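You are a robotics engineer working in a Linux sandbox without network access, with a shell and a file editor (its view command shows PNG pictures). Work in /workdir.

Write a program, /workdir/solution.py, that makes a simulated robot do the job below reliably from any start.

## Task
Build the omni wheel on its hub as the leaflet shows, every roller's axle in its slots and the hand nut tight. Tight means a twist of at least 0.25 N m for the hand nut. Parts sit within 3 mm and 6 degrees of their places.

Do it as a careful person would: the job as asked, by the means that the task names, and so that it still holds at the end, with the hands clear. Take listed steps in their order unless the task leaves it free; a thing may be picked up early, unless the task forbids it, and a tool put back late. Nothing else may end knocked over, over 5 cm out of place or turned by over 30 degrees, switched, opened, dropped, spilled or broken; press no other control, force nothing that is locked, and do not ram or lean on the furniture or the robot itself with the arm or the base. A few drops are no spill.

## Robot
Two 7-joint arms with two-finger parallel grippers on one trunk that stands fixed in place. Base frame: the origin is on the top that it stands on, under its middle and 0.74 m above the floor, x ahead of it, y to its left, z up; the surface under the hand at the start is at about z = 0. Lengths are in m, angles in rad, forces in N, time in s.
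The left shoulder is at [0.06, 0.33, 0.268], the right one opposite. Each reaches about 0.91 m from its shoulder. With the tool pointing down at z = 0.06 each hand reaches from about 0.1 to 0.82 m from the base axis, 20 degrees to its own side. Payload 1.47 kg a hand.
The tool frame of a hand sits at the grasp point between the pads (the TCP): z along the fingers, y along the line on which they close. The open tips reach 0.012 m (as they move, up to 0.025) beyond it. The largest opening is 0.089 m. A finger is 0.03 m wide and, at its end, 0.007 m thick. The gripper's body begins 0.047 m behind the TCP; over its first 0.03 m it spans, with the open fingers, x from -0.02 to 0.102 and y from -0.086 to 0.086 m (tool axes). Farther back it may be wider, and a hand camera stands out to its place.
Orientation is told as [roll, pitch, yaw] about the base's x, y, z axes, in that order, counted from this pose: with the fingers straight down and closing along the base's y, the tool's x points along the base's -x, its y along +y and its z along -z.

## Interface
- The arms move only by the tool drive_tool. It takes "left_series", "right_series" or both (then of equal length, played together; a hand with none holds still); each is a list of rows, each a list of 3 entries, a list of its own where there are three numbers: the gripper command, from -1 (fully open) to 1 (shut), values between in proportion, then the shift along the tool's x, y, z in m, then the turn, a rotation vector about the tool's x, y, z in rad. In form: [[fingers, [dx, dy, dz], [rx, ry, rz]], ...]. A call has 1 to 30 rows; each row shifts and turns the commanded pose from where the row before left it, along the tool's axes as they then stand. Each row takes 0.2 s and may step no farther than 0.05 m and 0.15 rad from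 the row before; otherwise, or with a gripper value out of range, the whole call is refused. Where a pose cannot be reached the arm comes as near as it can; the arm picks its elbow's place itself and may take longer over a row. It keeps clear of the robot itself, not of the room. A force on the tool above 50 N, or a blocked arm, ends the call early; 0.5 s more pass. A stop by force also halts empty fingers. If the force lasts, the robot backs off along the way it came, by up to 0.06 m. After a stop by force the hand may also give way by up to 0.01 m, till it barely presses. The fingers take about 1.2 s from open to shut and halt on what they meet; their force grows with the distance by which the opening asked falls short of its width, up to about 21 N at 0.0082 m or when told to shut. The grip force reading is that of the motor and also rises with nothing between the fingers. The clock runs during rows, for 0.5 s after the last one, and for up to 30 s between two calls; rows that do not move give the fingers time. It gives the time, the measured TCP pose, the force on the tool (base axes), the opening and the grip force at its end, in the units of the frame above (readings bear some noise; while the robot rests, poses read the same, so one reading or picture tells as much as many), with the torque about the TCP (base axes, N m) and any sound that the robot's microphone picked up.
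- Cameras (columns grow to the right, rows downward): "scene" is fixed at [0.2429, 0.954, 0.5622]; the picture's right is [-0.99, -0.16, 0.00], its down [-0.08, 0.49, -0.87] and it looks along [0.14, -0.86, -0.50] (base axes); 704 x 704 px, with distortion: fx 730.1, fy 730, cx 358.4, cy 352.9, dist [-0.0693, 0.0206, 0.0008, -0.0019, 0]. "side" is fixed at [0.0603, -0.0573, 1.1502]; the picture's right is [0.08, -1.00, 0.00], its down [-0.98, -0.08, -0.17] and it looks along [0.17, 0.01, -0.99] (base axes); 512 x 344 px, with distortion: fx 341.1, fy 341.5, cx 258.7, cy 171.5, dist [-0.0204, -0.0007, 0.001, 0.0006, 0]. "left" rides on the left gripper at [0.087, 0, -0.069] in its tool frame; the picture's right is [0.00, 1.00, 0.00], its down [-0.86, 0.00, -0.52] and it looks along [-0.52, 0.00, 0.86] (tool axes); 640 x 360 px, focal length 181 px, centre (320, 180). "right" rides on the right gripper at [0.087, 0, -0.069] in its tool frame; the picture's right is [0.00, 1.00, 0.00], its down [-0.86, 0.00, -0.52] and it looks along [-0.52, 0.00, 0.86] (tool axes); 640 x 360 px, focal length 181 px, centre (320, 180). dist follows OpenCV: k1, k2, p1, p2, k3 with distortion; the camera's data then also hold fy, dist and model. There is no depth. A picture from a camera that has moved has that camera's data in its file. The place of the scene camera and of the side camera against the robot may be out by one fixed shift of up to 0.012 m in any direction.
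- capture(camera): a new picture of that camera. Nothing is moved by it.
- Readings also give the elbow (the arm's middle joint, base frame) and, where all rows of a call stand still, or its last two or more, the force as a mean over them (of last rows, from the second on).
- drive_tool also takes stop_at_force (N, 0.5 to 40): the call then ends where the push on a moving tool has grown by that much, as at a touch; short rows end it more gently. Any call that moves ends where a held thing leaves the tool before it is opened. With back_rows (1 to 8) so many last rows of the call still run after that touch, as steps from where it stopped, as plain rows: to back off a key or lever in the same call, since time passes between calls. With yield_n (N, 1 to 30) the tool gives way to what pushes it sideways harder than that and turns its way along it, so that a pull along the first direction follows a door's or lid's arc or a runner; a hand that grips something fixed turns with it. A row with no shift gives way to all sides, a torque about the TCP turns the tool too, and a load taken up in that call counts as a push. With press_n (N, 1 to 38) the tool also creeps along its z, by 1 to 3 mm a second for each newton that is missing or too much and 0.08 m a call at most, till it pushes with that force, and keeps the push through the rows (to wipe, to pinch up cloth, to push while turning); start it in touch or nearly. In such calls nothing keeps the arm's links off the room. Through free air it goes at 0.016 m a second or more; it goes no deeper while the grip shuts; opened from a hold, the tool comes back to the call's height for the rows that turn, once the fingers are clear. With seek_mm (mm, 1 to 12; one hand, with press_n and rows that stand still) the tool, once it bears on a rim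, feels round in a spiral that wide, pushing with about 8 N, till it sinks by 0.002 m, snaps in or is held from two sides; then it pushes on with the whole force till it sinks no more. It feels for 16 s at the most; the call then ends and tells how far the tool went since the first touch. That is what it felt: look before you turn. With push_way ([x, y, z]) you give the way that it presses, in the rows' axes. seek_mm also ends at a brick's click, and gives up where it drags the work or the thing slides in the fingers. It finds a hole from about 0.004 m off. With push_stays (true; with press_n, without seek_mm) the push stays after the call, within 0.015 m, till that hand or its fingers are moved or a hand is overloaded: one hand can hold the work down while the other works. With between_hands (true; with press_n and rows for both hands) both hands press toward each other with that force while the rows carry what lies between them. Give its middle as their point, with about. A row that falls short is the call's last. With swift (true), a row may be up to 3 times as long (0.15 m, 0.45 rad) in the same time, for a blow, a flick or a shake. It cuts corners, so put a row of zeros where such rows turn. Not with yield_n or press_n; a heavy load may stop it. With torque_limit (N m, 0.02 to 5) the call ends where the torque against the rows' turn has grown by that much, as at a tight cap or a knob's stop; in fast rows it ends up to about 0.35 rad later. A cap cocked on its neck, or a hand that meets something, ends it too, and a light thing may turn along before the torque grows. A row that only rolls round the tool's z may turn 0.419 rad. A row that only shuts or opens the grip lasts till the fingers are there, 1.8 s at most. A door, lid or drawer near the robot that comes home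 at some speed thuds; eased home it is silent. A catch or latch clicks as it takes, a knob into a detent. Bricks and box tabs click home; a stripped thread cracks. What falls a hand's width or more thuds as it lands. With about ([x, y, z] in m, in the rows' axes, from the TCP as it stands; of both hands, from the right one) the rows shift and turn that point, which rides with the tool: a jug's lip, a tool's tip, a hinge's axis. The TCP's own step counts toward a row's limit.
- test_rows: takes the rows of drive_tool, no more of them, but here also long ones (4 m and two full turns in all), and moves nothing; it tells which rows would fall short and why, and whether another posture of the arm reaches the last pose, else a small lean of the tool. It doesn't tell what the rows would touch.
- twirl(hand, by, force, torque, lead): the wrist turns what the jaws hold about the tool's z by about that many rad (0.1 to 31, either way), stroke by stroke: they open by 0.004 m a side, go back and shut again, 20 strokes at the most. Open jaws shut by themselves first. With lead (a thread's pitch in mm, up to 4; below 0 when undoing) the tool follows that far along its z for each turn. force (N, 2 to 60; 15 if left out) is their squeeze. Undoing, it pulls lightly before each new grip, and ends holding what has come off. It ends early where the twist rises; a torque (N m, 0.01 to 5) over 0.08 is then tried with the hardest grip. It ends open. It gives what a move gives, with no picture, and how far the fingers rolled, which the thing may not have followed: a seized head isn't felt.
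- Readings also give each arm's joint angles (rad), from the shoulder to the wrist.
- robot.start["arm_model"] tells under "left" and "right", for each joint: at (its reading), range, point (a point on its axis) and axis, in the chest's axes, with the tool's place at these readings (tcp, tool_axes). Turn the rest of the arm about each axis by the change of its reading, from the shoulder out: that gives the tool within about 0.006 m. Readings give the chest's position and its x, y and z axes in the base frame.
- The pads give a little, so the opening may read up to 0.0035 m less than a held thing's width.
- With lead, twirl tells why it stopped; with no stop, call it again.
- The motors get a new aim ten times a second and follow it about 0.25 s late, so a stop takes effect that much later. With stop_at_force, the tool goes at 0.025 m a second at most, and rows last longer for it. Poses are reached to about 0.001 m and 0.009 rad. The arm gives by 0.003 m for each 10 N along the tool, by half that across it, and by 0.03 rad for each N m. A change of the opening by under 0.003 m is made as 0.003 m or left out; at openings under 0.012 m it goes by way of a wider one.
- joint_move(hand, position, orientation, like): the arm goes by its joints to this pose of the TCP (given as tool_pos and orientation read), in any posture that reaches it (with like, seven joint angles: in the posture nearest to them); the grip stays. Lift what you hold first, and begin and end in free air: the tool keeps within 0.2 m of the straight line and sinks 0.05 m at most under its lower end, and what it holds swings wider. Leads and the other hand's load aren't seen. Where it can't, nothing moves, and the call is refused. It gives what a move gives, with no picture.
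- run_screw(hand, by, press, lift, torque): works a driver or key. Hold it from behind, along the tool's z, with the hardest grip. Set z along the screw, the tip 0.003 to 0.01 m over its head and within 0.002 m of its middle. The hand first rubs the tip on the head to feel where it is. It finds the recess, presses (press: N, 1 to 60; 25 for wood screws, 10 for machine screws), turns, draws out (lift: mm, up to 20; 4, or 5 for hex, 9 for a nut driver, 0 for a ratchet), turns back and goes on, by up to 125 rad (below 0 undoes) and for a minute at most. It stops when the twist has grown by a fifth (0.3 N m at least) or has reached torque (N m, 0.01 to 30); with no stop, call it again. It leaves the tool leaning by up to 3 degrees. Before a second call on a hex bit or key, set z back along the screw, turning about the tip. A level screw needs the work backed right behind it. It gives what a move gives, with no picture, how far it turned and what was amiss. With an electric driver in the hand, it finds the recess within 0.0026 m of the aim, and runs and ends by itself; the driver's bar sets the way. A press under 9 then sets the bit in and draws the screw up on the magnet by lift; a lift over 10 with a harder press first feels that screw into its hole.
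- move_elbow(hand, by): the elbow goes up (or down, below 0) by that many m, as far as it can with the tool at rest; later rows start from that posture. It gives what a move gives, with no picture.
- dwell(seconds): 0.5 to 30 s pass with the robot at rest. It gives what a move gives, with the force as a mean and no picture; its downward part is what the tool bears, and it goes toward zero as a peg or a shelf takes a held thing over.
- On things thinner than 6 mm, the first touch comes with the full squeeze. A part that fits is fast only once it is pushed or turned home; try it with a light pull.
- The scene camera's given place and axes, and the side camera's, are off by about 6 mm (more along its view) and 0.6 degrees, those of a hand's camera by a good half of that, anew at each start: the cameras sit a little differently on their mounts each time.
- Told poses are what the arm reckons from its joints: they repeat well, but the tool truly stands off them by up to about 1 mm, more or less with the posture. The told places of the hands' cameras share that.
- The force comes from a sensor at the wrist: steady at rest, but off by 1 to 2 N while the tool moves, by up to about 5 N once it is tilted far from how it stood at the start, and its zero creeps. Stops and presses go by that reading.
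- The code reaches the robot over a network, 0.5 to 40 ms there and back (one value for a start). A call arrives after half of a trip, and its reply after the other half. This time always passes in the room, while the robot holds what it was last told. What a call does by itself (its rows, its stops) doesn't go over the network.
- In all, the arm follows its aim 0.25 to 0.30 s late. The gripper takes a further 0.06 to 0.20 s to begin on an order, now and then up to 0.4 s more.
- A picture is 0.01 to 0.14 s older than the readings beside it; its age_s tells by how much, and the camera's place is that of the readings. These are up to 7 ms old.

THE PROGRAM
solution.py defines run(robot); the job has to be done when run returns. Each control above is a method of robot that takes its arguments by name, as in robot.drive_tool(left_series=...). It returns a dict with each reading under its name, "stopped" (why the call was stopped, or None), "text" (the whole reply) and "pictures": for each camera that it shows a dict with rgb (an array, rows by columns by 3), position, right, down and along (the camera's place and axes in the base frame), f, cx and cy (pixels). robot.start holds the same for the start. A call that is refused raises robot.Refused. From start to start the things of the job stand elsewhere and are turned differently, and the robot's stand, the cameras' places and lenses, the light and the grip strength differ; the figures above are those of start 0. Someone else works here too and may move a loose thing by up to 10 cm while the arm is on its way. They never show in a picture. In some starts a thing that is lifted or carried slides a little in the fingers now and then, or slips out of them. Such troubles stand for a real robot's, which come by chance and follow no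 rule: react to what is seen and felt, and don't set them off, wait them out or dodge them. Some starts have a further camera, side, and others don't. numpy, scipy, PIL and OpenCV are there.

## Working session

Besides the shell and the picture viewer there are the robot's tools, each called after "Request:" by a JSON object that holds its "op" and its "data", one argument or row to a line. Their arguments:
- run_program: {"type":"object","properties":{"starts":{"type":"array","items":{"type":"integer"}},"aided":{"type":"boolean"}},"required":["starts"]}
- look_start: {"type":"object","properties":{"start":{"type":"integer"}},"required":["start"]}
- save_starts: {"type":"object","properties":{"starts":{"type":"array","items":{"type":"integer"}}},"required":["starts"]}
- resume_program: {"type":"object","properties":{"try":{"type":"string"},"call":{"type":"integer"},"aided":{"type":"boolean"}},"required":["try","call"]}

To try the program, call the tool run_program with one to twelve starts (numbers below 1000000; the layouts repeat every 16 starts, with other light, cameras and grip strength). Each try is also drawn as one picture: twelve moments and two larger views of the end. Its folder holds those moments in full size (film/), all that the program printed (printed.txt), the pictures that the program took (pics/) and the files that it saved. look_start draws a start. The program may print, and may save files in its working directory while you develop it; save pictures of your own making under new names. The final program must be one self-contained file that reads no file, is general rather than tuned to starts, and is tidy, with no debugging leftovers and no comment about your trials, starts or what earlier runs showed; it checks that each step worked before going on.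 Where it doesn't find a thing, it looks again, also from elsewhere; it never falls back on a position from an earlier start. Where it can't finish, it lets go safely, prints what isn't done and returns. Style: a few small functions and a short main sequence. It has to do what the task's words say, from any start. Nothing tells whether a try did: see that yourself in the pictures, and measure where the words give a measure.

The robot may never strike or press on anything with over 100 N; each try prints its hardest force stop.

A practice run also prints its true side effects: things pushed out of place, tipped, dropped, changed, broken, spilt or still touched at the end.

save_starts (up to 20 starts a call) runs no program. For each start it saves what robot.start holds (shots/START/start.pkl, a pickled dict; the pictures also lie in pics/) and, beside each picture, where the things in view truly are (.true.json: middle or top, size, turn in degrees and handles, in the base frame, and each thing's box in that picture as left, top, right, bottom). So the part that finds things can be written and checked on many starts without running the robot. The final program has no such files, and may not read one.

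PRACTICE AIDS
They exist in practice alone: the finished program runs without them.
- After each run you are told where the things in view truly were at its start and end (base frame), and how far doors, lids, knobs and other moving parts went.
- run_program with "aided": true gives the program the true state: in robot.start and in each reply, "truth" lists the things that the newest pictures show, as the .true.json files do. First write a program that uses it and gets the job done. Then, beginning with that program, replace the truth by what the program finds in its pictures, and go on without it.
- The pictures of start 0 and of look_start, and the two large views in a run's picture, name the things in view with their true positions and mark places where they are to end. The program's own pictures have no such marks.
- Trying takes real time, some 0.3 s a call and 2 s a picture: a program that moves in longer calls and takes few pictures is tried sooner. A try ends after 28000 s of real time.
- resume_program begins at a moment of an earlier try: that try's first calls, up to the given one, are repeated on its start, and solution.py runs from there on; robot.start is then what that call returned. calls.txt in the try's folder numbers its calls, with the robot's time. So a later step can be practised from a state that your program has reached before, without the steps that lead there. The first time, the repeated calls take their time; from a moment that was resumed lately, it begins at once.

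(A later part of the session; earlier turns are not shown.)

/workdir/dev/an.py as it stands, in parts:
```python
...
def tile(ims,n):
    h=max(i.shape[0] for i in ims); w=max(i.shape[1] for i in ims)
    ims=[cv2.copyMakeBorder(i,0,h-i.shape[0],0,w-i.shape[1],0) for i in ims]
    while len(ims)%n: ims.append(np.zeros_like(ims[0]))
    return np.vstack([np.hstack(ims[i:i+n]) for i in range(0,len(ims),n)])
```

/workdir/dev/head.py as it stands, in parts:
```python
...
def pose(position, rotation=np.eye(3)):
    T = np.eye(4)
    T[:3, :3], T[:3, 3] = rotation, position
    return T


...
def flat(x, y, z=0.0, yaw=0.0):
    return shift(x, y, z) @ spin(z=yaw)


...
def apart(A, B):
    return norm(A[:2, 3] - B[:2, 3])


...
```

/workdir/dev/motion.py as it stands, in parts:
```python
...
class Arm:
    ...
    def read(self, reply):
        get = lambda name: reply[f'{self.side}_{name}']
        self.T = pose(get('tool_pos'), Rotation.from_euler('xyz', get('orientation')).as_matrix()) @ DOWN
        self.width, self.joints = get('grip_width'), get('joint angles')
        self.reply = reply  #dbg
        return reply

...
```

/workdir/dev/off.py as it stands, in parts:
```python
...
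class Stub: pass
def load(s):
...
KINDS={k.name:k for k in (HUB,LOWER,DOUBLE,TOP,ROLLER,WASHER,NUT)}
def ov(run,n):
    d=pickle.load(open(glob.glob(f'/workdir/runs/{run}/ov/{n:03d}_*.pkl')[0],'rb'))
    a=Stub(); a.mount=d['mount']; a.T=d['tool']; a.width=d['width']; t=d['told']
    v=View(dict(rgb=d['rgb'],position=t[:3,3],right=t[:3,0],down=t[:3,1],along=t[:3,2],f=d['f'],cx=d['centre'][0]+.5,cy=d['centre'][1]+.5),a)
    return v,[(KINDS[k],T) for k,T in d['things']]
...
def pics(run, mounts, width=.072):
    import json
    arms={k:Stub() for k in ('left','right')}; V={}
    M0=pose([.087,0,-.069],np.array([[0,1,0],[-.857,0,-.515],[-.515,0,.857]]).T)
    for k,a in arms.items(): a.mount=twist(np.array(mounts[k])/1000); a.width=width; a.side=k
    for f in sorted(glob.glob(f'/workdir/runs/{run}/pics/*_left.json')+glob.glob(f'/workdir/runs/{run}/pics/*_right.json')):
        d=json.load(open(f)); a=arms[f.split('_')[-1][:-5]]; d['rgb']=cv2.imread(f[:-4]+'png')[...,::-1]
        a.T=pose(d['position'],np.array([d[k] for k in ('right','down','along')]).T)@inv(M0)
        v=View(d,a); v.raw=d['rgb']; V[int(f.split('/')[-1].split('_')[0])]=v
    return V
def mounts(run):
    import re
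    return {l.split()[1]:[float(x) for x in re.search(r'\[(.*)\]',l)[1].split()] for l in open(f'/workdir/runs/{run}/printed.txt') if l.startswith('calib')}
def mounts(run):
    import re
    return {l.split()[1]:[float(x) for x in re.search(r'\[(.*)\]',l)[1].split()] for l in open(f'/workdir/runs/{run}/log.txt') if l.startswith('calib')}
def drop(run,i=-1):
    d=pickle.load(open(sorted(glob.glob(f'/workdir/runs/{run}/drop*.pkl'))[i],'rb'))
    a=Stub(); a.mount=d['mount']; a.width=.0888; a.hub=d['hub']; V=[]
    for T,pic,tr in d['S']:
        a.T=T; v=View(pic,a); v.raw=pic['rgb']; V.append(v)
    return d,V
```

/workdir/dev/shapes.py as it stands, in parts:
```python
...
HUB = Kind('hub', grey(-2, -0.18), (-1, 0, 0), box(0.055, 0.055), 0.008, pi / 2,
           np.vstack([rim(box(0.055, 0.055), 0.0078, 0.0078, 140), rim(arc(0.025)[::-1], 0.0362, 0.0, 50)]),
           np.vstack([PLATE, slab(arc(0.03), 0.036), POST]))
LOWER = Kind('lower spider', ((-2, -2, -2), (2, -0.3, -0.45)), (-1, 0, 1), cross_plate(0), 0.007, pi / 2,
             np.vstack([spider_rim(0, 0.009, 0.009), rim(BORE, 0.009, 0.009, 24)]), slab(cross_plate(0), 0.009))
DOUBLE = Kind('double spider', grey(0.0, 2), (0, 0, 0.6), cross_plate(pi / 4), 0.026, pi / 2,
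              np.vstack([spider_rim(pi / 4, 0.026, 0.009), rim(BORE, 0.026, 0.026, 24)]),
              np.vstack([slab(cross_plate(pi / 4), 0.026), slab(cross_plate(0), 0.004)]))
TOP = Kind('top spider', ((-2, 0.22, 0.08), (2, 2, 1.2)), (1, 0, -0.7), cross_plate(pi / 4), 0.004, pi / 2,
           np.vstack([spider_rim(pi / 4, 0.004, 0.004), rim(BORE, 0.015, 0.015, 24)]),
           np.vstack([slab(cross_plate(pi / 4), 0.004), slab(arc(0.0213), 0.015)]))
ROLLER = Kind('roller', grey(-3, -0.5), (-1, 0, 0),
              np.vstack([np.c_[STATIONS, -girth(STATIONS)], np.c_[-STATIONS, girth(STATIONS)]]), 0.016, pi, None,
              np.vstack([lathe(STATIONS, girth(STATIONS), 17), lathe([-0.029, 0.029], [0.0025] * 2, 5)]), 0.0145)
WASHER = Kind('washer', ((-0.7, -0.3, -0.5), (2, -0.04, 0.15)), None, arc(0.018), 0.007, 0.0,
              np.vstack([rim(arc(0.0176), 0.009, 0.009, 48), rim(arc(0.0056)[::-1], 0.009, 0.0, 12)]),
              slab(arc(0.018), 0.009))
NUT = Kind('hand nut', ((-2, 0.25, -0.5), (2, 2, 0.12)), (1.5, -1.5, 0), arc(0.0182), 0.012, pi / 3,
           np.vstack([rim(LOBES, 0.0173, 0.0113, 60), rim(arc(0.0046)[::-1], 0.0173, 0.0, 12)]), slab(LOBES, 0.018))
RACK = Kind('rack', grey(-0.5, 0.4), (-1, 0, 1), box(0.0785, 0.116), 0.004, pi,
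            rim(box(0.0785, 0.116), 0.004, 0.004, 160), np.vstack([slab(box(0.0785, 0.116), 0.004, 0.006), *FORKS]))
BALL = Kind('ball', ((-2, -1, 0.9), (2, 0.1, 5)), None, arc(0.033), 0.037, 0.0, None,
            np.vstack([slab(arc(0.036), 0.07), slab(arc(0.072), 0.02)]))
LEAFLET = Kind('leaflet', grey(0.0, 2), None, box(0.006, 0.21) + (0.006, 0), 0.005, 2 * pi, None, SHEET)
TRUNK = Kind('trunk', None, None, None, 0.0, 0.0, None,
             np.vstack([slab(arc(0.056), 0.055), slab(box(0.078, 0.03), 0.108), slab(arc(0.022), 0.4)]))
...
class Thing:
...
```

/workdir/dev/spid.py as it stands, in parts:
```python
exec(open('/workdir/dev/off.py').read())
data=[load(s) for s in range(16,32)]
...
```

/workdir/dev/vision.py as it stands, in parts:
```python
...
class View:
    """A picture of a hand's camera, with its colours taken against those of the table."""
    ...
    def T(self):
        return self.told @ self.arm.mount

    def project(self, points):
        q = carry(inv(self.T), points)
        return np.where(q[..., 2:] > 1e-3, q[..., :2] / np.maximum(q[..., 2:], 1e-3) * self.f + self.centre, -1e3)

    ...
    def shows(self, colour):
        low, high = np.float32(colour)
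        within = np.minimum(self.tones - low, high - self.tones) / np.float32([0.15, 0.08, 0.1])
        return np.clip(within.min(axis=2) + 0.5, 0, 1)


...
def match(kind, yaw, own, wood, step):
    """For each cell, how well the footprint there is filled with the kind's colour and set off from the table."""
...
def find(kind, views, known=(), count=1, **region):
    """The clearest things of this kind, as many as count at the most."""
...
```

View /workdir/v/a.png

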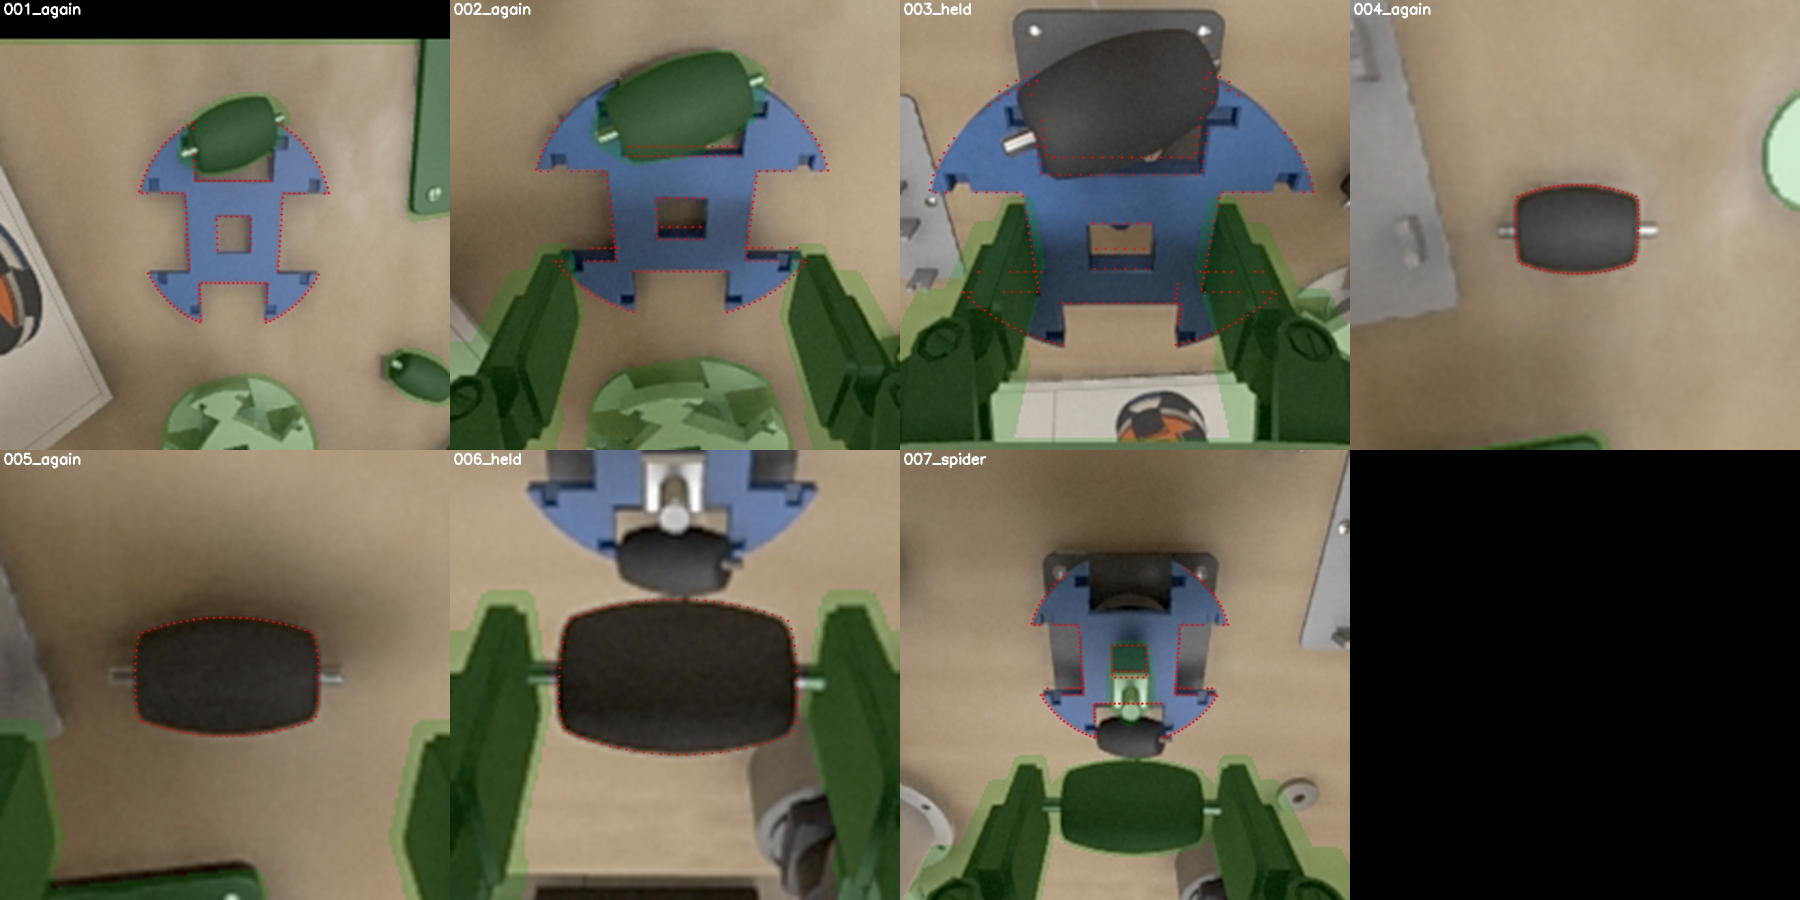

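```bash
cd /workdir && grep -n -A40 'DROP 12' runs/026_start25/log.txt | cut -c1-260 | head -24; echo ======; grep -n '^find wash\|^hunt\|^washer' runs/026_start16/log.txt | cut -c1-200 | head -24; echo =====;  grep -v '^test' runs/026_start16/log.txt | sed -n 11,20p | cut -c1-260; echo =====;  grep -v '^test' runs/026_start20/log.txt | sed -n 3,34p | cut -c1-200
```

```text
206:hand nut: DROP 12 off 96 z 160 -> [(98, 9)]
207-find hand nut [(0.21, '(374.9 -3.8 -0.0 y22)')]
208-test right (325.3 -30.1 200.0 y-3) [ 0.4   0.85  0.2   4.04  0.   -0.    0.  ] every row is in reach
209-test right (342.9 -11.2 200.0 y-83) [ 0.43  0.84  0.2   5.44  0.   -0.    0.  ] every row is in reach
210-test right (344.9 -51.1 200.0 y89) [ 0.4   0.77  0.2   2.37  0.   -0.    0.  ] every row is in reach
211-test right (365.2 -32.9 200.0 y175) [ 0.43  0.77  0.2   0.86  0.   -0.    0.  ] every row is in reach
212-hunt hand nut 0.3339 (375.0 -2.6 -3.2 y82) [-0.07 -0.23  0.97]
213-hand nut: there is no way to take it
214-find hand nut [(0.29, '(374.4 -5.6 -0.0 y13)')]
215-test right (355.0 -1.6 200.0 y-3) [ 0.44  0.84  0.2   4.03  0.   -0.    0.  ] every row is in reach
216-test right (372.6 17.2 200.0 y-83) [ 0.47  0.84  0.2   5.43  0.   -0.    0.  ] every row is in reach
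217-test right (374.5 -22.6 200.0 y89) [ 0.44  0.77  0.2   2.37  0.   -0.    0.  ] every row is in reach
218-test right (394.9 -4.5 200.0 y175) [ 0.47  0.77  0.2   0.87  0.   -0.    0.  ] every row is in reach
219-hunt hand nut 0.2844 (373.0 -7.7 -2.1 y19) [0.09 0.19 0.98]
220-hand nut: there is no way to take it
221-find hand nut [(0.24, '(375.1 -4.8 -0.0 y22)')]
222-test right (353.0 -6.6 200.0 y-3) [ 0.44  0.83  0.2   4.03  0.   -0.    0.  ] every row is in reach
223-test right (370.7 12.1 200.0 y-84) [ 0.46  0.83  0.2   5.43  0.   -0.    0.  ] every row is in reach
224-test right (372.4 -27.7 200.0 y88) [ 0.43  0.77  0.2   2.37  0.   -0.    0.  ] every row is in reach
225-test right (392.9 -9.7 200.0 y174) [ 0.46  0.77  0.2   0.87  0.   -0.    0.  ] every row is in reach
226-hunt hand nut 0.2806 (372.4 -7.3 -2.0 y80) [0.11 0.17 0.98]
227-hand nut: there is no way to take it
228-find hand nut [(0.23, '(374.9 -4.0 -0.0 y20)')]
229-hunt hand nut 0.2813 (371.8 -6.0 -2.2 y20) [0.19 0.05 0.98]
======
18:find washer [(0.74, '(441.7 35.7 0.0 y1)'), (0.12, '(163.5 665.7 0.0 y-3)')]
32:find washer [(0.73, '(441.2 35.7 0.0 y1)'), (0.17, '(210.9 676.6 2.0 y5)')]
113:find washer [(0.72, '(441.5 35.5 0.0 y2)'), (0.12, '(164.2 665.2 0.0 y-6)')]
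119:hunt double spider 0.3821 (294.4 0.1 45.7 y89) [0. 0. 1.]
201:washer: DROP 11 off 1 z 160 -> [(0, 91)]
202:find washer [(0.12, '(163.5 665.9 0.0 y-1)'), (0.1, '(69.8 -380.1 0.0 y-2)')]
208:hunt washer 0.2147 (419.1 -138.3 8.9 y115) [-0.27  0.63  0.73]
215:find washer []
216:washer: it is not where it was
217:find washer [(0.1, '(7.0 -664.9 0.0 y1)'), (0.1, '(247.9 660.4 -0.0 y7)')]
223:hunt washer 0.1343 (423.6 -236.5 2.9 y-0) [0.25 0.34 0.91]
224:hunt washer 0.1558 (302.9 -137.2 -3.4 y145) [0.07 0.12 0.99]
225:washer: there is no way to take it
226:find washer [(0.2, '(3.5 692.2 12.9 y3)'), (0.16, '(141.1 656.7 0.0 y1)')]
232:hunt washer 0.1957 (304.1 -135.3 -5.7 y5) [ 0.02 -0.23  0.97]
233:washer: there is no way to take it
234:find washer [(0.18, '(34.0 678.7 -0.6 y-36)'), (0.16, '(608.5 265.2 12.9 y-20)')]
237:hunt washer 0.1396 (306.2 -172.5 -0.1 y86) [-0.17  0.2   0.96]
238:hunt washer 0.2142 (303.2 -137.4 -2.5 y87) [0.11 0.01 0.99]
239:washer: there is no way to take it
240:find washer [(0.16, '(20.3 683.6 -1.3 y-27)'), (0.13, '(248.1 662.0 -0.0 y5)')]
242:hunt washer 0.1793 (305.4 -134.8 -3.3 y13) [-0.16 -0.26  0.95]
243:washer: there is no way to take it
244:find washer [(0.2, '(3.1 693.6 12.2 y5)'), (0.16, '(139.6 658.5 -0.0 y1)')]
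=====
find hand nut [(0.78, '(573.1 -224.6 0.0 y11)')]
PLAN lower spider left 2.4 (247.3 154.7 1.0 y141) [ 0.    0.   -0.02  0.    0.    0.  ] 0.058 0.072 seat (295.4 0.2 36.2 y0) [ 0.26 -0.75  0.02  3.21 -0.01  0.02  0.  ] [ 0.41 -0.95  0.06  0.95 -0.    0.    0.  ] 97.7
again (247.0 155.1 1.0 y141) [ 0.44 -0.16  0.    0.03  0.13  5.72] 0.9276
again (244.4 156.5 1.0 y142) [ 2.98  0.57 -0.03  0.1   0.4  17.8 ] 0.7704
grasp 0.058 0.0 (244.5 157.3 24.4 y-38) [-0.29  0.47  0.36]
lower spider: the fingers missed it
find lower spider [(0.74, '(164.4 175.2 0.0 y53)'), (0.11, '(174.0 208.8 0.0 y11)')]
find roller [(0.84, '(483.9 -55.3 15.4 y169)'), (0.78, '(495.2 -131.5 14.5 y14)'), (0.78, '(156.8 -87.4 15.5 y42)'), (0.72, '(367.7 -371.6 15.1 y98)'), (0.71, '(559.7 -301.8 14.5 y11)'), (0.7, '(266.6 -105.6 15.9 y14)'), (0.64, '(220.3 12.3 14.5 y78)'), (0.64,
find double spider [(0.58, '(492.8 186.7 0.0 y78)'), (0.07, '(486.5 221.1 -0.0 y29)')]
find top spider [(0.75, '(446.4 426.3 0.0 y21)'), (0.06, '(423.1 451.1 0.0 y62)')]
=====
find leaflet [(0.62, '(534.0 60.0 0.0 y1)'), (0.29, '(582.0 100.0 0.0 y1)')]
find rack [(0.66, '(314.1 -184.7 -0.0 y0)'), (0.32, '(314.1 -148.6 -0.0 y0)')]
find ball [(0.71, '(184.0 376.0 0.0 y0)')]
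find lower spider [(0.76, '(180.8 184.3 -0.8 y38)'), (0.1, '(197.7 214.3 -0.0 y81)')]
find roller [(0.81, '(70.0 -75.5 14.5 y164)'), (0.79, '(60.1 94.1 14.7 y-56)'), (0.78, '(366.5 73.2 14.5 y109)'), (0.76, '(196.3 -273.9 15.8 y153)'), (0.72, '(320.6 -45.3 14.5 y141)'), (0.68, '(495.5 
find double spider [(0.67, '(381.5 226.2 0.0 y70)'), (0.08, '(358.5 201.9 0.0 y24)')]
find top spider [(0.92, '(370.2 491.4 0.0 y35)'), (0.08, '(362.5 524.3 0.0 y80)')]
find washer [(0.7, '(115.0 17.7 0.0 y1)'), (0.21, '(593.7 -614.9 8.0 y5)')]
find hand nut [(0.9, '(451.9 10.6 0.0 y26)')]
lower spider: there is no way to take it
find lower spider [(0.76, '(181.2 184.3 -0.0 y38)'), (0.1, '(198.0 214.0 -0.0 y80)')]
find roller [(0.8, '(70.1 -75.2 14.9 y-15)'), (0.8, '(366.4 73.3 14.5 y109)'), (0.77, '(59.9 94.4 14.5 y123)'), (0.75, '(196.3 -273.8 15.7 y152)'), (0.71, '(495.8 -292.5 14.5 y141)'), (0.68, '(320.8 -
find double spider [(0.67, '(381.5 226.2 0.0 y70)'), (0.08, '(380.4 259.5 -0.0 y25)')]
find top spider [(0.91, '(370.2 491.2 0.7 y125)'), (0.08, '(362.5 524.1 0.0 y80)')]
find washer [(0.72, '(115.0 17.7 0.0 y-2)'), (0.09, '(60.5 -378.4 -0.0 y-0)')]
find hand nut [(0.9, '(451.9 10.8 0.0 y25)')]
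hunt roller 0.2832 (225.1 105.6 78.4 y180) [-0.56  0.    0.83]
PLAN roller right 7.0 (225.1 105.6 78.4 y180) [ 0.    0.   -0.02  0.    0.   -1.57] 0.058 0.072 spot (160.0 -60.0 14.5 y60) [ 0.46  1.22  0.09  2.75  0.16 -0.59  0.  ] [ 0.29  1.22  0.03  4.88  0.   -
again (216.9 107.6 79.7 y-177) [  6.07  -2.79   5.33 -37.86  65.96  58.07] 0.4915
PLAN roller right 7.2 (216.9 107.6 79.7 y3) [ 0.    0.   -0.02  0.    0.    0.  ] 0.029 0.043 spot (160.0 -60.0 14.5 y0) [ 0.46  1.25  0.09  1.25 -0.12 -0.67  0.  ] [ 0.29  1.22  0.03  1.22  0.   -0. 
again (221.4 98.2 69.0 y-4) [  -3.51   -7.96  -12.15  -80.5   -77.07 -111.37] 0.3223
find roller []
lower spider: it is not where it was
find lower spider [(0.82, '(181.0 185.2 0.0 y38)'), (0.09, '(172.6 218.4 0.0 y79)')]
find roller [(0.77, '(366.7 73.9 14.5 y109)'), (0.76, '(60.2 94.2 14.5 y121)'), (0.76, '(70.3 -74.9 14.5 y163)'), (0.75, '(495.8 -292.9 14.5 y141)'), (0.71, '(196.4 -274.2 15.3 y152)'), (0.7, '(320.7 
find double spider [(0.64, '(381.7 226.5 0.0 y70)'), (0.08, '(380.3 260.6 -0.0 y23)')]
find top spider [(0.99, '(370.3 491.4 0.0 y35)'), (0.08, '(398.6 471.6 -0.0 y82)')]
find washer [(0.76, '(114.8 17.9 0.0 y-1)'), (0.16, '(655.4 317.6 -0.0 y-10)')]
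find hand nut [(1.0, '(451.7 10.5 0.0 y26)')]
hunt roller 0.0898 (258.6 88.6 34.9 y-2) [-0.25  0.01  0.97]
hunt roller 0.0992 (278.9 21.4 21.6 y50) [0.42 0.5  0.76]
hunt roller 0.3764 (357.2 -271.1 23.0 y25) [0. 0. 1.]
```

```bash
cd /workdir && grep -A60 'DROP 11' runs/026_start20/log.txt | grep -v '^test' | cut -c1-200 | head -24; ls runs/026_start20/ov | tail -40 | grep jpg | tr '\n' ' '; cat > /tmp/m.py <<'E'
import sys, glob, cv2, numpy as np
exec(open('/workdir/dev/an.py').read())
fs=[glob.glob(f'/workdir/runs/{a.split(":")[0]}/ov/{int(a.split(":")[1]):03d}_*.jpg')[0] for a in sys.argv[1:]]
n=3 if len(fs)<=6 else 4
im=tile([cv2.imread(f) for f in fs],n); s=min(1,1500/im.shape[1]); cv2.imwrite('/workdir/v/a.png',cv2.resize(im,None,fx=s,fy=s,interpolation=cv2.INTER_AREA))
E
ls runs/026_start25/ov | grep jpg | tail -9 | tr '\n' ' '; ls runs/026_start18/ov | grep 'hunt.jpg' | tr '\n' ' '; grep -A400 'DROP 5' runs/026_start18/log.txt | grep '^hunt\|^double\|^find double\|^roller\|^stopped\|^PLAN d' | cut -c1-170 | head -70
```

```text
washer: DROP 11 off 75 z 160 -> [(84, 5)]
find washer [(0.35, '(161.9 27.9 -0.0 y-1)'), (0.07, '(591.2 -610.2 -0.0 y4)')]
find hand nut [(0.92, '(451.9 10.7 0.0 y26)')]
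PLAN washer left 3.9 (161.9 27.9 -0.0 y149) [-0.01  0.   -0.03  0.    0.3   0.  ] 0.036 0.05 seat (244.8 50.7 86.2 y-150) [ 0.31 -1.27  0.03  3.87 -0.16 -0.26  0.  ] [ 0.33 -1.03  0.12  4.69  0.15 -0.
again (162.2 28.2 -0.0 y150) [-0.13 -0.38 -0.   -0.   -0.   20.51] 1.0
again (162.3 28.2 -0.0 y150) [-0.03 -0.1  -0.   -0.    0.    4.85] 0.9335
grasp 0.0359 0.0 (150.2 32.7 33.2 y-30) [-0.03 -2.44  3.93]
washer: the fingers missed it
find washer [(0.25, '(165.7 21.1 -0.0 y-2)'), (0.19, '(654.6 508.1 0.0 y0)')]
find hand nut [(0.81, '(452.2 10.7 0.0 y26)')]
hunt washer 0.6967 (165.7 21.9 0.8 y74) [ 0.04 -0.04  1.  ]
PLAN washer right 3.8 (165.7 21.9 0.8 y164) [-0.01  0.   -0.03  0.    0.3   0.  ] 0.036 0.05 seat (244.3 50.5 86.2 y-150) [ 0.37  1.31  0.03  4.73 -0.04 -0.25  0.  ] [ 0.41  1.14  0.12  3.75  0.15 -0.
again (165.7 21.8 0.8 y166) [ 0.06  0.04 -0.    1.11 -0.51 21.33] 1.0
again (165.7 21.5 0.8 y174) [ -0.16   0.34   0.02   7.48  -3.47 144.23] 0.6078
grasp 0.0359 0.0 (153.0 23.2 33.9 y-7) [-0.35  1.11  3.16]
washer: the fingers missed it
find washer [(0.15, '(658.1 318.0 0.0 y-7)'), (0.09, '(651.0 -186.7 0.0 y-5)')]
find hand nut [(0.94, '(451.6 10.7 -0.0 y26)')]
hunt washer 0.5935 (170.3 26.6 1.0 y170) [ 0.01 -0.03  1.  ]
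PLAN washer right 4.2 (170.3 26.6 1.0 y-160) [-0.01  0.   -0.03  0.    0.45  0.  ] 0.036 0.05 seat (244.3 50.5 86.2 y-150) [ 0.37  1.29  0.03  4.09  0.19 -0.41  0.  ] [ 0.41  1.13  0.12  3.75  0.23 -0
again (170.1 26.4 1.0 y-159) [ 0.31  0.13  0.    0.02 -0.41 11.26] 1.0
again (170.4 26.4 1.0 y-164) [ -0.36   0.06   0.    -0.15   3.16 -86.  ] 1.0
grasp 0.0359 0.0 (158.3 25.4 36.4 y15) [-2.27  2.9   5.34]
washer: the fingers missed it
084_again.jpg 085_again.jpg 086_again.jpg 087_hunt.jpg 088_again.jpg 089_again.jpg 090_hunt.jpg 091_again.jpg 092_again.jpg 093_hunt.jpg 094_hunt.jpg 095_lost.jpg 096_hunt.jpg 097_lost.jpg 098_hunt.jpg 099_hunt.jpg 100_hunt.jpg 101_hunt.jpg 102_hunt.jpg 103_hunt.jpg 059_hunt.jpg 060_hunt.jpg 061_hunt.jpg 062_hunt.jpg 063_hunt.jpg 064_hunt.jpg 065_hunt.jpg 066_hunt.jpg 067_hunt.jpg 026_hunt.jpg 027_hunt.jpg 028_hunt.jpg 029_hunt.jpg 030_hunt.jpg 031_hunt.jpg 032_hunt.jpg 033_hunt.jpg 034_hunt.jpg 035_hunt.jpg 036_hunt.jpg 037_hunt.jpg 038_hunt.jpg 039_hunt.jpg 040_hunt.jpg 041_hunt.jpg 042_hunt.jpg 043_hunt.jpg 044_hunt.jpg 045_hunt.jpg 046_hunt.jpg 062_hunt.jpg 063_hunt.jpg 064_hunt.jpg 070_hunt.jpg 071_hunt.jpg 072_hunt.jpg 073_hunt.jpg 074_hunt.jpg 075_hunt.jpg 076_hunt.jpg 077_hunt.jpg 081_hunt.jpg double spider: DROP 5 off 28 z 160 -> [(105, 36)]
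find double spider [(0.07, '(386.7 98.7 0.0 y32)'), (0.04, '(77.0 -279.5 0.0 y112)')]
hunt double spider 0.0308 (354.7 -52.1 101.9 y6) [-0.01 -0.78  0.62]
hunt double spider 0.0454 (341.0 -133.8 30.7 y-68) [-0.44  0.26  0.86]
hunt double spider 0.0064 (327.8 212.3 114.6 y-63) [0.2  0.15 0.97]
double spider: it was not found
find double spider [(0.09, '(387.1 94.4 0.0 y83)'), (0.06, '(398.5 119.2 0.0 y10)')]
hunt double spider 0.0309 (349.7 -42.2 109.5 y-11) [ 0.02 -0.8   0.6 ]
hunt double spider 0.0421 (340.0 -129.1 23.6 y-63) [-0.45  0.2   0.87]
hunt double spider 0.0072 (325.9 224.1 114.4 y-161) [-0.27 -0.72  0.64]
double spider: it was not found
find double spider [(0.24, '(383.5 96.2 21.9 y122)'), (0.05, '(406.4 128.6 -0.0 y76)')]
hunt double spider 0.0314 (349.4 -51.1 103.2 y-105) [ 0.06 -0.79  0.62]
hunt double spider 0.042 (344.2 -140.2 41.1 y111) [-0.39  0.34  0.86]
hunt double spider 0.009 (321.6 214.8 113.9 y-90) [ 0.72 -0.01  0.69]
double spider: it was not found
find double spider [(0.07, '(386.7 98.9 0.0 y32)'), (0.04, '(81.5 -276.2 0.0 y71)')]
hunt double spider 0.0291 (355.2 -44.3 108.6 y-11) [ 0.02 -0.79  0.62]
hunt double spider 0.0462 (329.4 -131.4 9.6 y-45) [-0.3   0.24  0.92]
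hunt double spider 0.0073 (333.0 215.8 109.9 y-48) [0.3  0.01 0.95]
double spider: it was not found
find double spider [(0.18, '(376.5 93.8 5.4 y81)'), (0.05, '(399.6 119.2 0.0 y9)')]
hunt double spider 0.0332 (352.5 -54.2 80.6 y8) [ 0.03 -0.79  0.62]
hunt double spider 0.0471 (344.2 -140.8 41.6 y-68) [-0.39  0.34  0.86]
hunt double spider 0.0051 (327.5 236.5 117.6 y82) [ 0.31 -0.43  0.85]
double spider: it was not found
find double spider [(0.2, '(383.1 97.7 19.0 y121)'), (0.05, '(416.0 113.6 0.0 y42)')]
hunt double spider 0.0293 (352.5 -44.4 106.8 y-178) [-0.06 -0.78  0.62]
hunt double spider 0.0413 (340.0 -127.0 19.6 y116) [-0.46  0.19  0.87]
hunt double spider 0.0078 (334.2 224.8 105.1 y8) [ 0.81 -0.01  0.59]
double spider: it was not found
find double spider [(0.07, '(386.6 98.8 0.0 y32)'), (0.04, '(83.3 -276.8 0.0 y69)')]
hunt double spider 0.0315 (349.8 -47.6 101.1 y-92) [-0.05 -0.8   0.6 ]
hunt double spider 0.0431 (339.6 -130.0 24.4 y116) [-0.46  0.21  0.86]
hunt double spider 0.0059 (332.7 207.2 110.4 y-89) [-0.32 -0.06  0.95]
double spider: it was not found
find double spider [(0.39, '(384.1 95.5 24.8 y36)'), (0.06, '(401.9 119.8 0.0 y8)')]
PLAN double spider right 2.6 (384.1 95.5 24.8 y36) [ 0.    0.   -0.04  0.    0.   -0.79] 0.058 0.072 seat (295.3 50.7 45.2 y90) [ 0.55  0.9   0.06  5.8  -0.08  0.4   0.  
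stopped stopped in row 23 (right hand): the force on the tool changed by as much as was asked; the commanded pose now  (295.5 50.4 82.3 y-45) [0.6, -0.5, 1.3] 0.0581
roller: DROP 8 off 20 z 204 -> [(84, 23)]
hunt roller 0.1322 (308.5 -31.5 23.5 y94) [ 0.05 -0.74  0.67]
hunt roller 0.0867 (309.1 -32.2 24.6 y-85) [ 0.07 -0.71  0.7 ]
hunt roller 0.0058 (296.5 224.3 123.1 y-165) [-0.57 -0.15  0.8 ]
stopped stopped in row 25 (left hand): the force on the tool changed by as much as was asked; the commanded pose now l (294.4 50.9 95.9 y180) [0.2, -0.2, 1.0] 0.0295
roller: it was not found
hunt roller 0.0281 (241.4 -80.6 -9.0 y166) [ 0.37 -0.09  0.92]
hunt roller 0.1138 (308.3 -30.9 24.0 y-86) [ 0.05 -0.71  0.71]
hunt roller 0.0769 (314.0 -42.2 24.9 y134) [-0.45  0.46  0.76]
hunt roller 0.0043 (294.3 207.0 143.7 y8) [0.06 0.01 1.  ]
roller: it was not found
hunt roller 0.0 (-26.5 -287.0 96.0 y-108) [0.11 0.32 0.94]
hunt roller 0.1058 (308.3 -31.0 24.0 y-86) [ 0.05 -0.72  0.7 ]
hunt roller 0.0745 (313.5 -41.1 25.6 y130) [-0.35  0.42  0.84]
hunt roller 0.0032 (293.1 203.4 140.8 y14) [0.08 0.02 1.  ]
roller: it was not found
stopped stopped in row 2 (right hand): the force on the tool passed its limit at 51 N (the readings are from after the (308.2 -16.2 90.0 y-85) [-0.2, -1.3, 6.5] 0.0497
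roller: stopped in row 2 (right hand): the force on the tool passed its limit at 51 N (the readings are from after the stop); the commanded pose is now the measured one
hunt roller 0.327 (312.5 -30.4 23.4 y84) [-0.07 -0.66  0.75]
stopped stopped in row 25 (left hand): the force on the tool changed by as much as was asked; the commanded pose now l (294.2 50.5 95.9 y180) [0.0, -0.6, 1.5] 0.03
stopped stopped in row 12 (left hand): the force on the tool changed by as much as was asked; the commanded pose now l (159.7 -20.5 34.5 y-120) [0.4, -1.0, 1.2] 0.0288
stopped stopped in row 13 (left hand): the force on the tool changed by as much as was asked; the commanded pose now l (294.8 50.8 107.6 y180) [2.5, -2.0, 0.0] 0.0439
stopped stopped in row 5 (right hand): the force on the tool changed by as much as was asked; the commanded pose now l (295.1 50.9 127.6 y-30) [-0.1, -1.2, 0.3] 0.0355
stopped stopped in row 5 (left hand): the force on the tool changed by as much as was asked; the commanded pose now li (295.1 50.7 130.3 y-120) [1.3, -0.3, 0.2] 0.0341
```

```bash
cd /workdir && python /tmp/m.py 026_start20:86 026_start20:89 026_start25:59 026_start25:60 026_start18:26 026_start18:62 026_start18:77 026_start20:1 && cp v/a.png v/b.png; grep -B6 -A2 'passed its limit' runs/026_start18/log.txt | cut -c1-260 | head -9; ls runs/026_start16/pics | tail -4;  grep -c . runs/026_start16/calls.txt
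```

```text
test right (305.2 -26.8 190.0 y-85) [ 0.39  0.89  0.19  5.52 -0.01 -0.02  0.  ] every row is in reach
test right (162.8 -24.8 42.5 y-60) [ 0.32  1.25  0.04  5.43  0.26  0.15 -0.  ] every row is in reach
PLAN roller right 7.6 (308.5 -29.2 20.0 y95) [ 0.01  0.   -0.02  0.   -0.3   0.  ] 0.029 0.043 spot (160.0 -20.0 14.5 y120) [ 0.39  0.88  0.04  5.51 -0.01 -0.02  0.  ] [ 0.32  1.25  0.03  5.43  0.26  0.15 -0.  ] 1706.8
test right (300.1 32.9 189.1 y-85) [ 0.44  0.99  0.19  5.61 -0.01 -0.02  0.  ] every row is in reach
again (308.5 -28.7 20.5 y93) [  0.28  -0.11   0.65  14.99 175.64 -28.78] 0.8988
again (308.6 -29.0 20.5 y94) [-0.21 -0.05 -0.11 -9.8  -0.32 18.35] 0.4902
stopped stopped in row 2 (right hand): the force on the tool passed its limit at 51 N (the readings are from after the (308.2 -16.2 90.0 y-85) [-0.2, -1.3, 6.5] 0.0497
roller: stopped in row 2 (right hand): the force on the tool passed its limit at 51 N (the readings are from after the stop); the commanded pose is now the measured one
find roller [(0.22, '(314.0 -27.8 14.5 y78)'), (0.09, '(283.6 -7.9 33.1 y172)')]
995_left.json
995_left.png
999_left.json
999_left.png
1226
```

View /workdir/v/b.png

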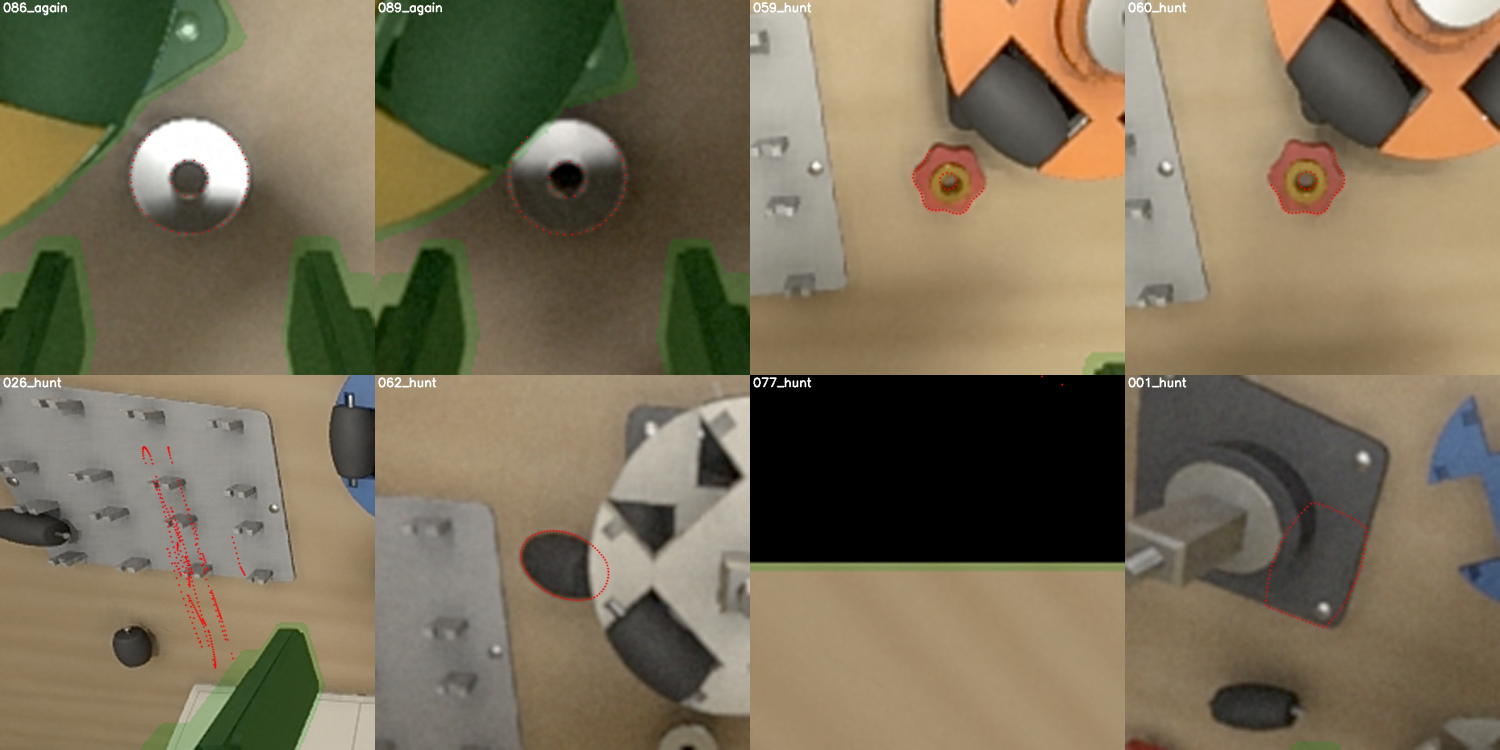

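```bash
cd /workdir
cat > dev/mkset.py <<'E'
# rebuild the searches of a run: views + known things + true place
exec(open('/workdir/dev/off.py').read())
import re, json, sys, os
ALL={k.name:k for k in (HUB,LOWER,DOUBLE,TOP,ROLLER,WASHER,NUT,RACK,BALL,LEAFLET)}
def P(s):
    x,y,z,a=re.match(r'\(?(\S+) (\S+) (\S+) y(-?\d+)',s).groups(); return flat(float(x)/1e3,float(y)/1e3,float(z)/1e3,np.radians(float(a)))
S=[]
for run in sorted(glob.glob(f'/workdir/runs/{sys.argv[1]}_*')):
    name=run.split('/')[-1]; M=mounts(name)
    J=sorted([(int(f.split('/')[-1].split('_')[0]),f) for f in glob.glob(run+'/pics/*_left.json')+glob.glob(run+'/pics/*_right.json')])
    J=[(f,json.load(open(f))) for _,f in J]
    H=sorted(glob.glob(run+'/ov/*_hunt.pkl')); h=0
    fixed={}; loose={}; built=[]; plan=None; per={}; last=None
    for l in open(run+'/log.txt'):
        if l.startswith('calib'): fixed['hub']=P(l[l.index('('):]); fixed[l.split()[1]]=fixed['hub']
        elif l.startswith('find'):
            k=l[5:l.index(' [')]; F=[(float(r),P(p)) for r,p in re.findall(r"\((\d\.\d+), '\(([^)]*)\)'",l)]
            F=[T for r,T in F if r>.27]
            if k in ('leaflet','rack','ball'):
                if F: fixed[k]=F[0]
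            else: loose[k]=F if k=='roller' else F[:1]
            plan=None
        elif l.startswith('PLAN'):
            k=re.match(r'PLAN (.*?) (left|right)',l)[1]
            if plan and plan[3]: built.append(plan[:2]); loose[plan[0]]=[T for T in loose.get(plan[0],[]) if apart(T,plan[2])>.02]
            plan=[k,P(l[l.index(' seat (')+6:]),P(l[l.index('('):]),False] if ' seat (' in l else None
        elif l.startswith('lowered') and plan: plan[3]=True
        elif l.startswith('hunt'):
            k=re.match(r'hunt (.*?) -?\d',l)[1]; d=pickle.load(open(H[h],'rb')); h+=1
            r=float(l[len(k)+6:].split()[0]); T=d['things'][0][1]
            i=[i for i,(f,j) in enumerate(J) if norm(np.subtract(j['position'],d['told'][:3,3]))<1e-4 and (cv2.imread(f[:-4]+'png')[...,::-1]==d['rgb']).all()][0]
            V=[(f,j) for f,j in J[i-3:i+1] if j['position'][2]<d['told'][2,3]+.01]
            side=J[i][0].split('_')[-1][:-5]
            key=(k,len(built),last); per[key]=per.get(key,0)+1
            if per[key]<=3:
                known=[('hub',fixed[side])]+[(n,T_) for n,T_ in fixed.items() if n in ALL and n!='hub']+built+[(n,T_) for n,F in loose.items() for T_ in F]
                S.append(dict(run=name,n=int(H[h-1].split('/')[-1][:3]),kind=k,V=V,mount=d['mount'],known=known,nb=len(built),drop=last,old=(r,T)))
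            if r>.15 and apart(T,fixed[side])<.004 and k!='hand nut': built.append((k,T))
        elif ':' in l and not l.startswith(('stopped','test')):
            plan=None
            if 'DROP' in l: last=l.split('->')[1].strip()
            elif 'left the tool' in l: last='slip'
pickle.dump(S,open(f'/workdir/runs/set{sys.argv[1]}.pkl','wb')); print(len(S))
for s in S: print(s['run'][4:],s['n'],s['kind'],s['nb'],len(s['V']),s['drop'],'%.2f r%.0f z%.0f'%(s['old'][0],apart(s['old'][1],s['known'][0][1])*1e3,s['old'][1][2,3]*1e3))
E
python dev/mkset.py 026; ls runs/026_start16/pics | grep -c true
```

```text
52
start11 3 lower spider 0 4 [(1, 41)] 0.55 r0 z36
start16 28 double spider 5 4 [(0, 58)] 0.38 r0 z46
start16 56 washer 11 4 [(0, 91)] 0.21 r186 z9
start16 58 washer 11 4 [(0, 91)] 0.13 r269 z3
start16 59 washer 11 4 [(0, 91)] 0.16 r138 z-3
start17 62 washer 11 4 [(44, 83)] 0.23 r156 z7
start17 63 washer 11 4 [(44, 83)] 0.18 r137 z-0
start17 65 washer 11 4 [(44, 83)] 0.16 r142 z-5
start18 26 double spider 5 4 [(105, 36)] 0.03 r119 z102
start18 27 double spider 5 4 [(105, 36)] 0.05 r190 z31
start18 28 double spider 5 4 [(105, 36)] 0.01 r165 z115
start18 62 roller 8 4 [(84, 23)] 0.13 r83 z24
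start18 63 roller 8 4 [(84, 23)] 0.09 r84 z25
start18 64 roller 8 4 [(84, 23)] 0.01 r174 z123
start19 3 lower spider 0 4 [(1, 41)] 0.54 r0 z35
start19 48 roller 9 4 slip 0.24 r27 z101
start19 61 washer 11 4 [(1, 91)] 0.24 r135 z1
start19 62 washer 11 4 [(1, 91)] 0.15 r182 z-5
start19 63 washer 11 4 [(1, 91)] 0.18 r185 z-0
start20 1 roller 0 1 None 0.28 r58 z78
start20 4 roller 0 4 None 0.09 r41 z35
start20 5 roller 0 4 None 0.10 r45 z22
start20 27 roller 4 4 [(118, 15), (198, 15)] 0.06 r24 z71
start20 28 roller 4 4 [(118, 15), (198, 15)] 0.05 r42 z45
start20 29 roller 4 4 [(118, 15), (198, 15)] 0.40 r341 z23
start20 37 double spider 5 4 [(96, 40)] 0.30 r89 z30
start20 43 roller 6 4 [(260, 15)] 0.03 r44 z69
start20 44 roller 6 4 [(260, 15)] 0.03 r170 z58
start20 45 roller 6 4 [(260, 15)] 0.40 r341 z24
start20 53 roller 7 4 [(106, 15)] 0.03 r83 z56
start20 54 roller 7 4 [(106, 15)] 0.39 r341 z23
start20 72 roller 9 4 [(35, 94)] 0.18 r34 z94
start20 82 top spider 10 4 [(1, 79)] 0.60 r0 z73
start20 87 washer 11 4 [(84, 5)] 0.70 r84 z1
start20 90 washer 11 4 [(84, 5)] 0.59 r78 z1
start20 93 washer 11 4 [(84, 5)] 0.15 r145 z-2
start21 30 double spider 5 4 [(107, 40)] 0.04 r128 z80
start21 31 double spider 5 4 [(107, 40)] 0.04 r190 z29
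start21 32 double spider 5 4 [(107, 40)] 0.01 r144 z135
start21 71 top spider 10 4 [(1, 79)] 0.57 r0 z73
start21 74 washer 11 4 [(1, 91)] 0.18 r136 z15
start21 75 washer 11 4 [(1, 91)] 0.15 r181 z3
start21 76 washer 11 4 [(1, 91)] 0.16 r240 z-4
start23 30 double spider 5 4 [(104, 36)] 0.29 r99 z26
start24 22 roller 3 4 None 0.30 r45 z33
start24 24 roller 3 4 None 0.19 r45 z33
start24 25 roller 3 4 None 0.28 r45 z33
start25 53 top spider 10 4 [(1, 79)] 0.61 r0 z73
start25 59 hand nut 12 4 [(98, 9)] 0.33 r96 z-3
start25 60 hand nut 12 4 [(98, 9)] 0.28 r97 z-2
start25 61 hand nut 12 4 [(98, 9)] 0.28 r97 z-2
start26 53 top spider 10 4 [(1, 79)] 0.66 r1 z72
0
```

```bash
cd /workdir && cat > dev/hset.py <<'E'
exec(open('/workdir/dev/off.py').read())
ALL={k.name:k for k in (HUB,LOWER,DOUBLE,TOP,ROLLER,WASHER,NUT,RACK,BALL,LEAFLET)}
M0=pose([.087,0,-.069],np.array([[0,1,0],[-.857,0,-.515],[-.515,0,.857]]).T)
def cases(sets=('026',)):
    C=[]
    for s in sets: C+=[('s',c) for c in pickle.load(open(f'/workdir/runs/set{s}.pkl','rb')) if len(c['V'])==4]
    for run in sorted(glob.glob('/workdir/runs/025_*')):
        run=run.split('/')[-1]
        L=[l.split('->')[1].strip() for l in open(f'/workdir/runs/{run}/log.txt') if l.startswith('DROP')]
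        C+=[('d',(run,i,l)) for i,l in enumerate(L)]
    return C
def case(c):
    t,c=c
    if t=='d':
        d,V=drop(c[0],c[1]); kind=KINDS[d['kind']]
        known=[Thing(HUB,d['hub']),Thing(TRUNK,np.eye(4))]+[Thing(KINDS[k],T) for k,T in d['built']]+[Thing(KINDS[k],T) for k,T in d['loose'] if k!='roller']
        known+=find(ROLLER,V,known,8,centre=d['hub'][:2,3],half=(.3,.3)); known+=find(RACK,V,known[:1])
        return f'{c[0]}/{c[1]} {kind.name} {c[2]}',kind,V,known,d['hub'][:2,3]
    a=Stub(); a.mount=c['mount']; a.width=.0888; V=[]
    for f,j in c['V']:
        j=dict(j,rgb=cv2.imread(f[:-4]+'png')[...,::-1]); a.T=pose(j['position'],np.array([j[k] for k in ('right','down','along')]).T)@inv(M0)
        v=View(j,a); v.raw=j['rgb']; V.append(v)
    known=[Thing(ALL[k],T) for k,T in c['known']]+[Thing(TRUNK,np.eye(4))]
    return f"{c['run']}/{c['n']} {c['kind']} {c['drop']}",ALL[c['kind']],V,known,np.mean([v.tool[:2,3] for v in V],0)
def show(*a): pass
E
cat > /tmp/v1.py <<'E'
exec(open('/workdir/dev/hset.py').read())
ims=[]
for c in cases():
    if c[0]=='s' and (c[1]['run'][4:],c[1]['n']) in (('start18',26),('start21',30),('start16',56),('start17',62)):
        name,kind,V,known,centre=case(c); print(name,centre,known[0].T[:2,3])
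        for v in (V[0],V[3]):
            m=v.project(known[0].T[:3,3]+[.03,0,.05]).astype(int); sl=np.s_[max(0,m[1]-90):max(0,m[1]-90)+180,m[0]-100:m[0]+100]
            for im in (v.raw[...,::-1],np.repeat((v.shows(kind.colour)*255).astype(np.uint8)[...,None],3,2)): ims.append(cv2.resize(im[sl],(400,360)))
cv2.imwrite('/workdir/v/a.png',tile(ims,4))
E
python /tmp/v1.py
```

```text
026_start16/56 washer [(0, 91)] [0.3 0. ] [0.3 0. ]
026_start17/62 washer [(44, 83)] [ 0.34 -0.15] [ 0.3  -0.15]
026_start18/26 double spider [(105, 36)] [0.32 0.07] [0.29 0.05]
026_start21/30 double spider [(107, 40)] [0.32 0.06] [0.3  0.05]
```

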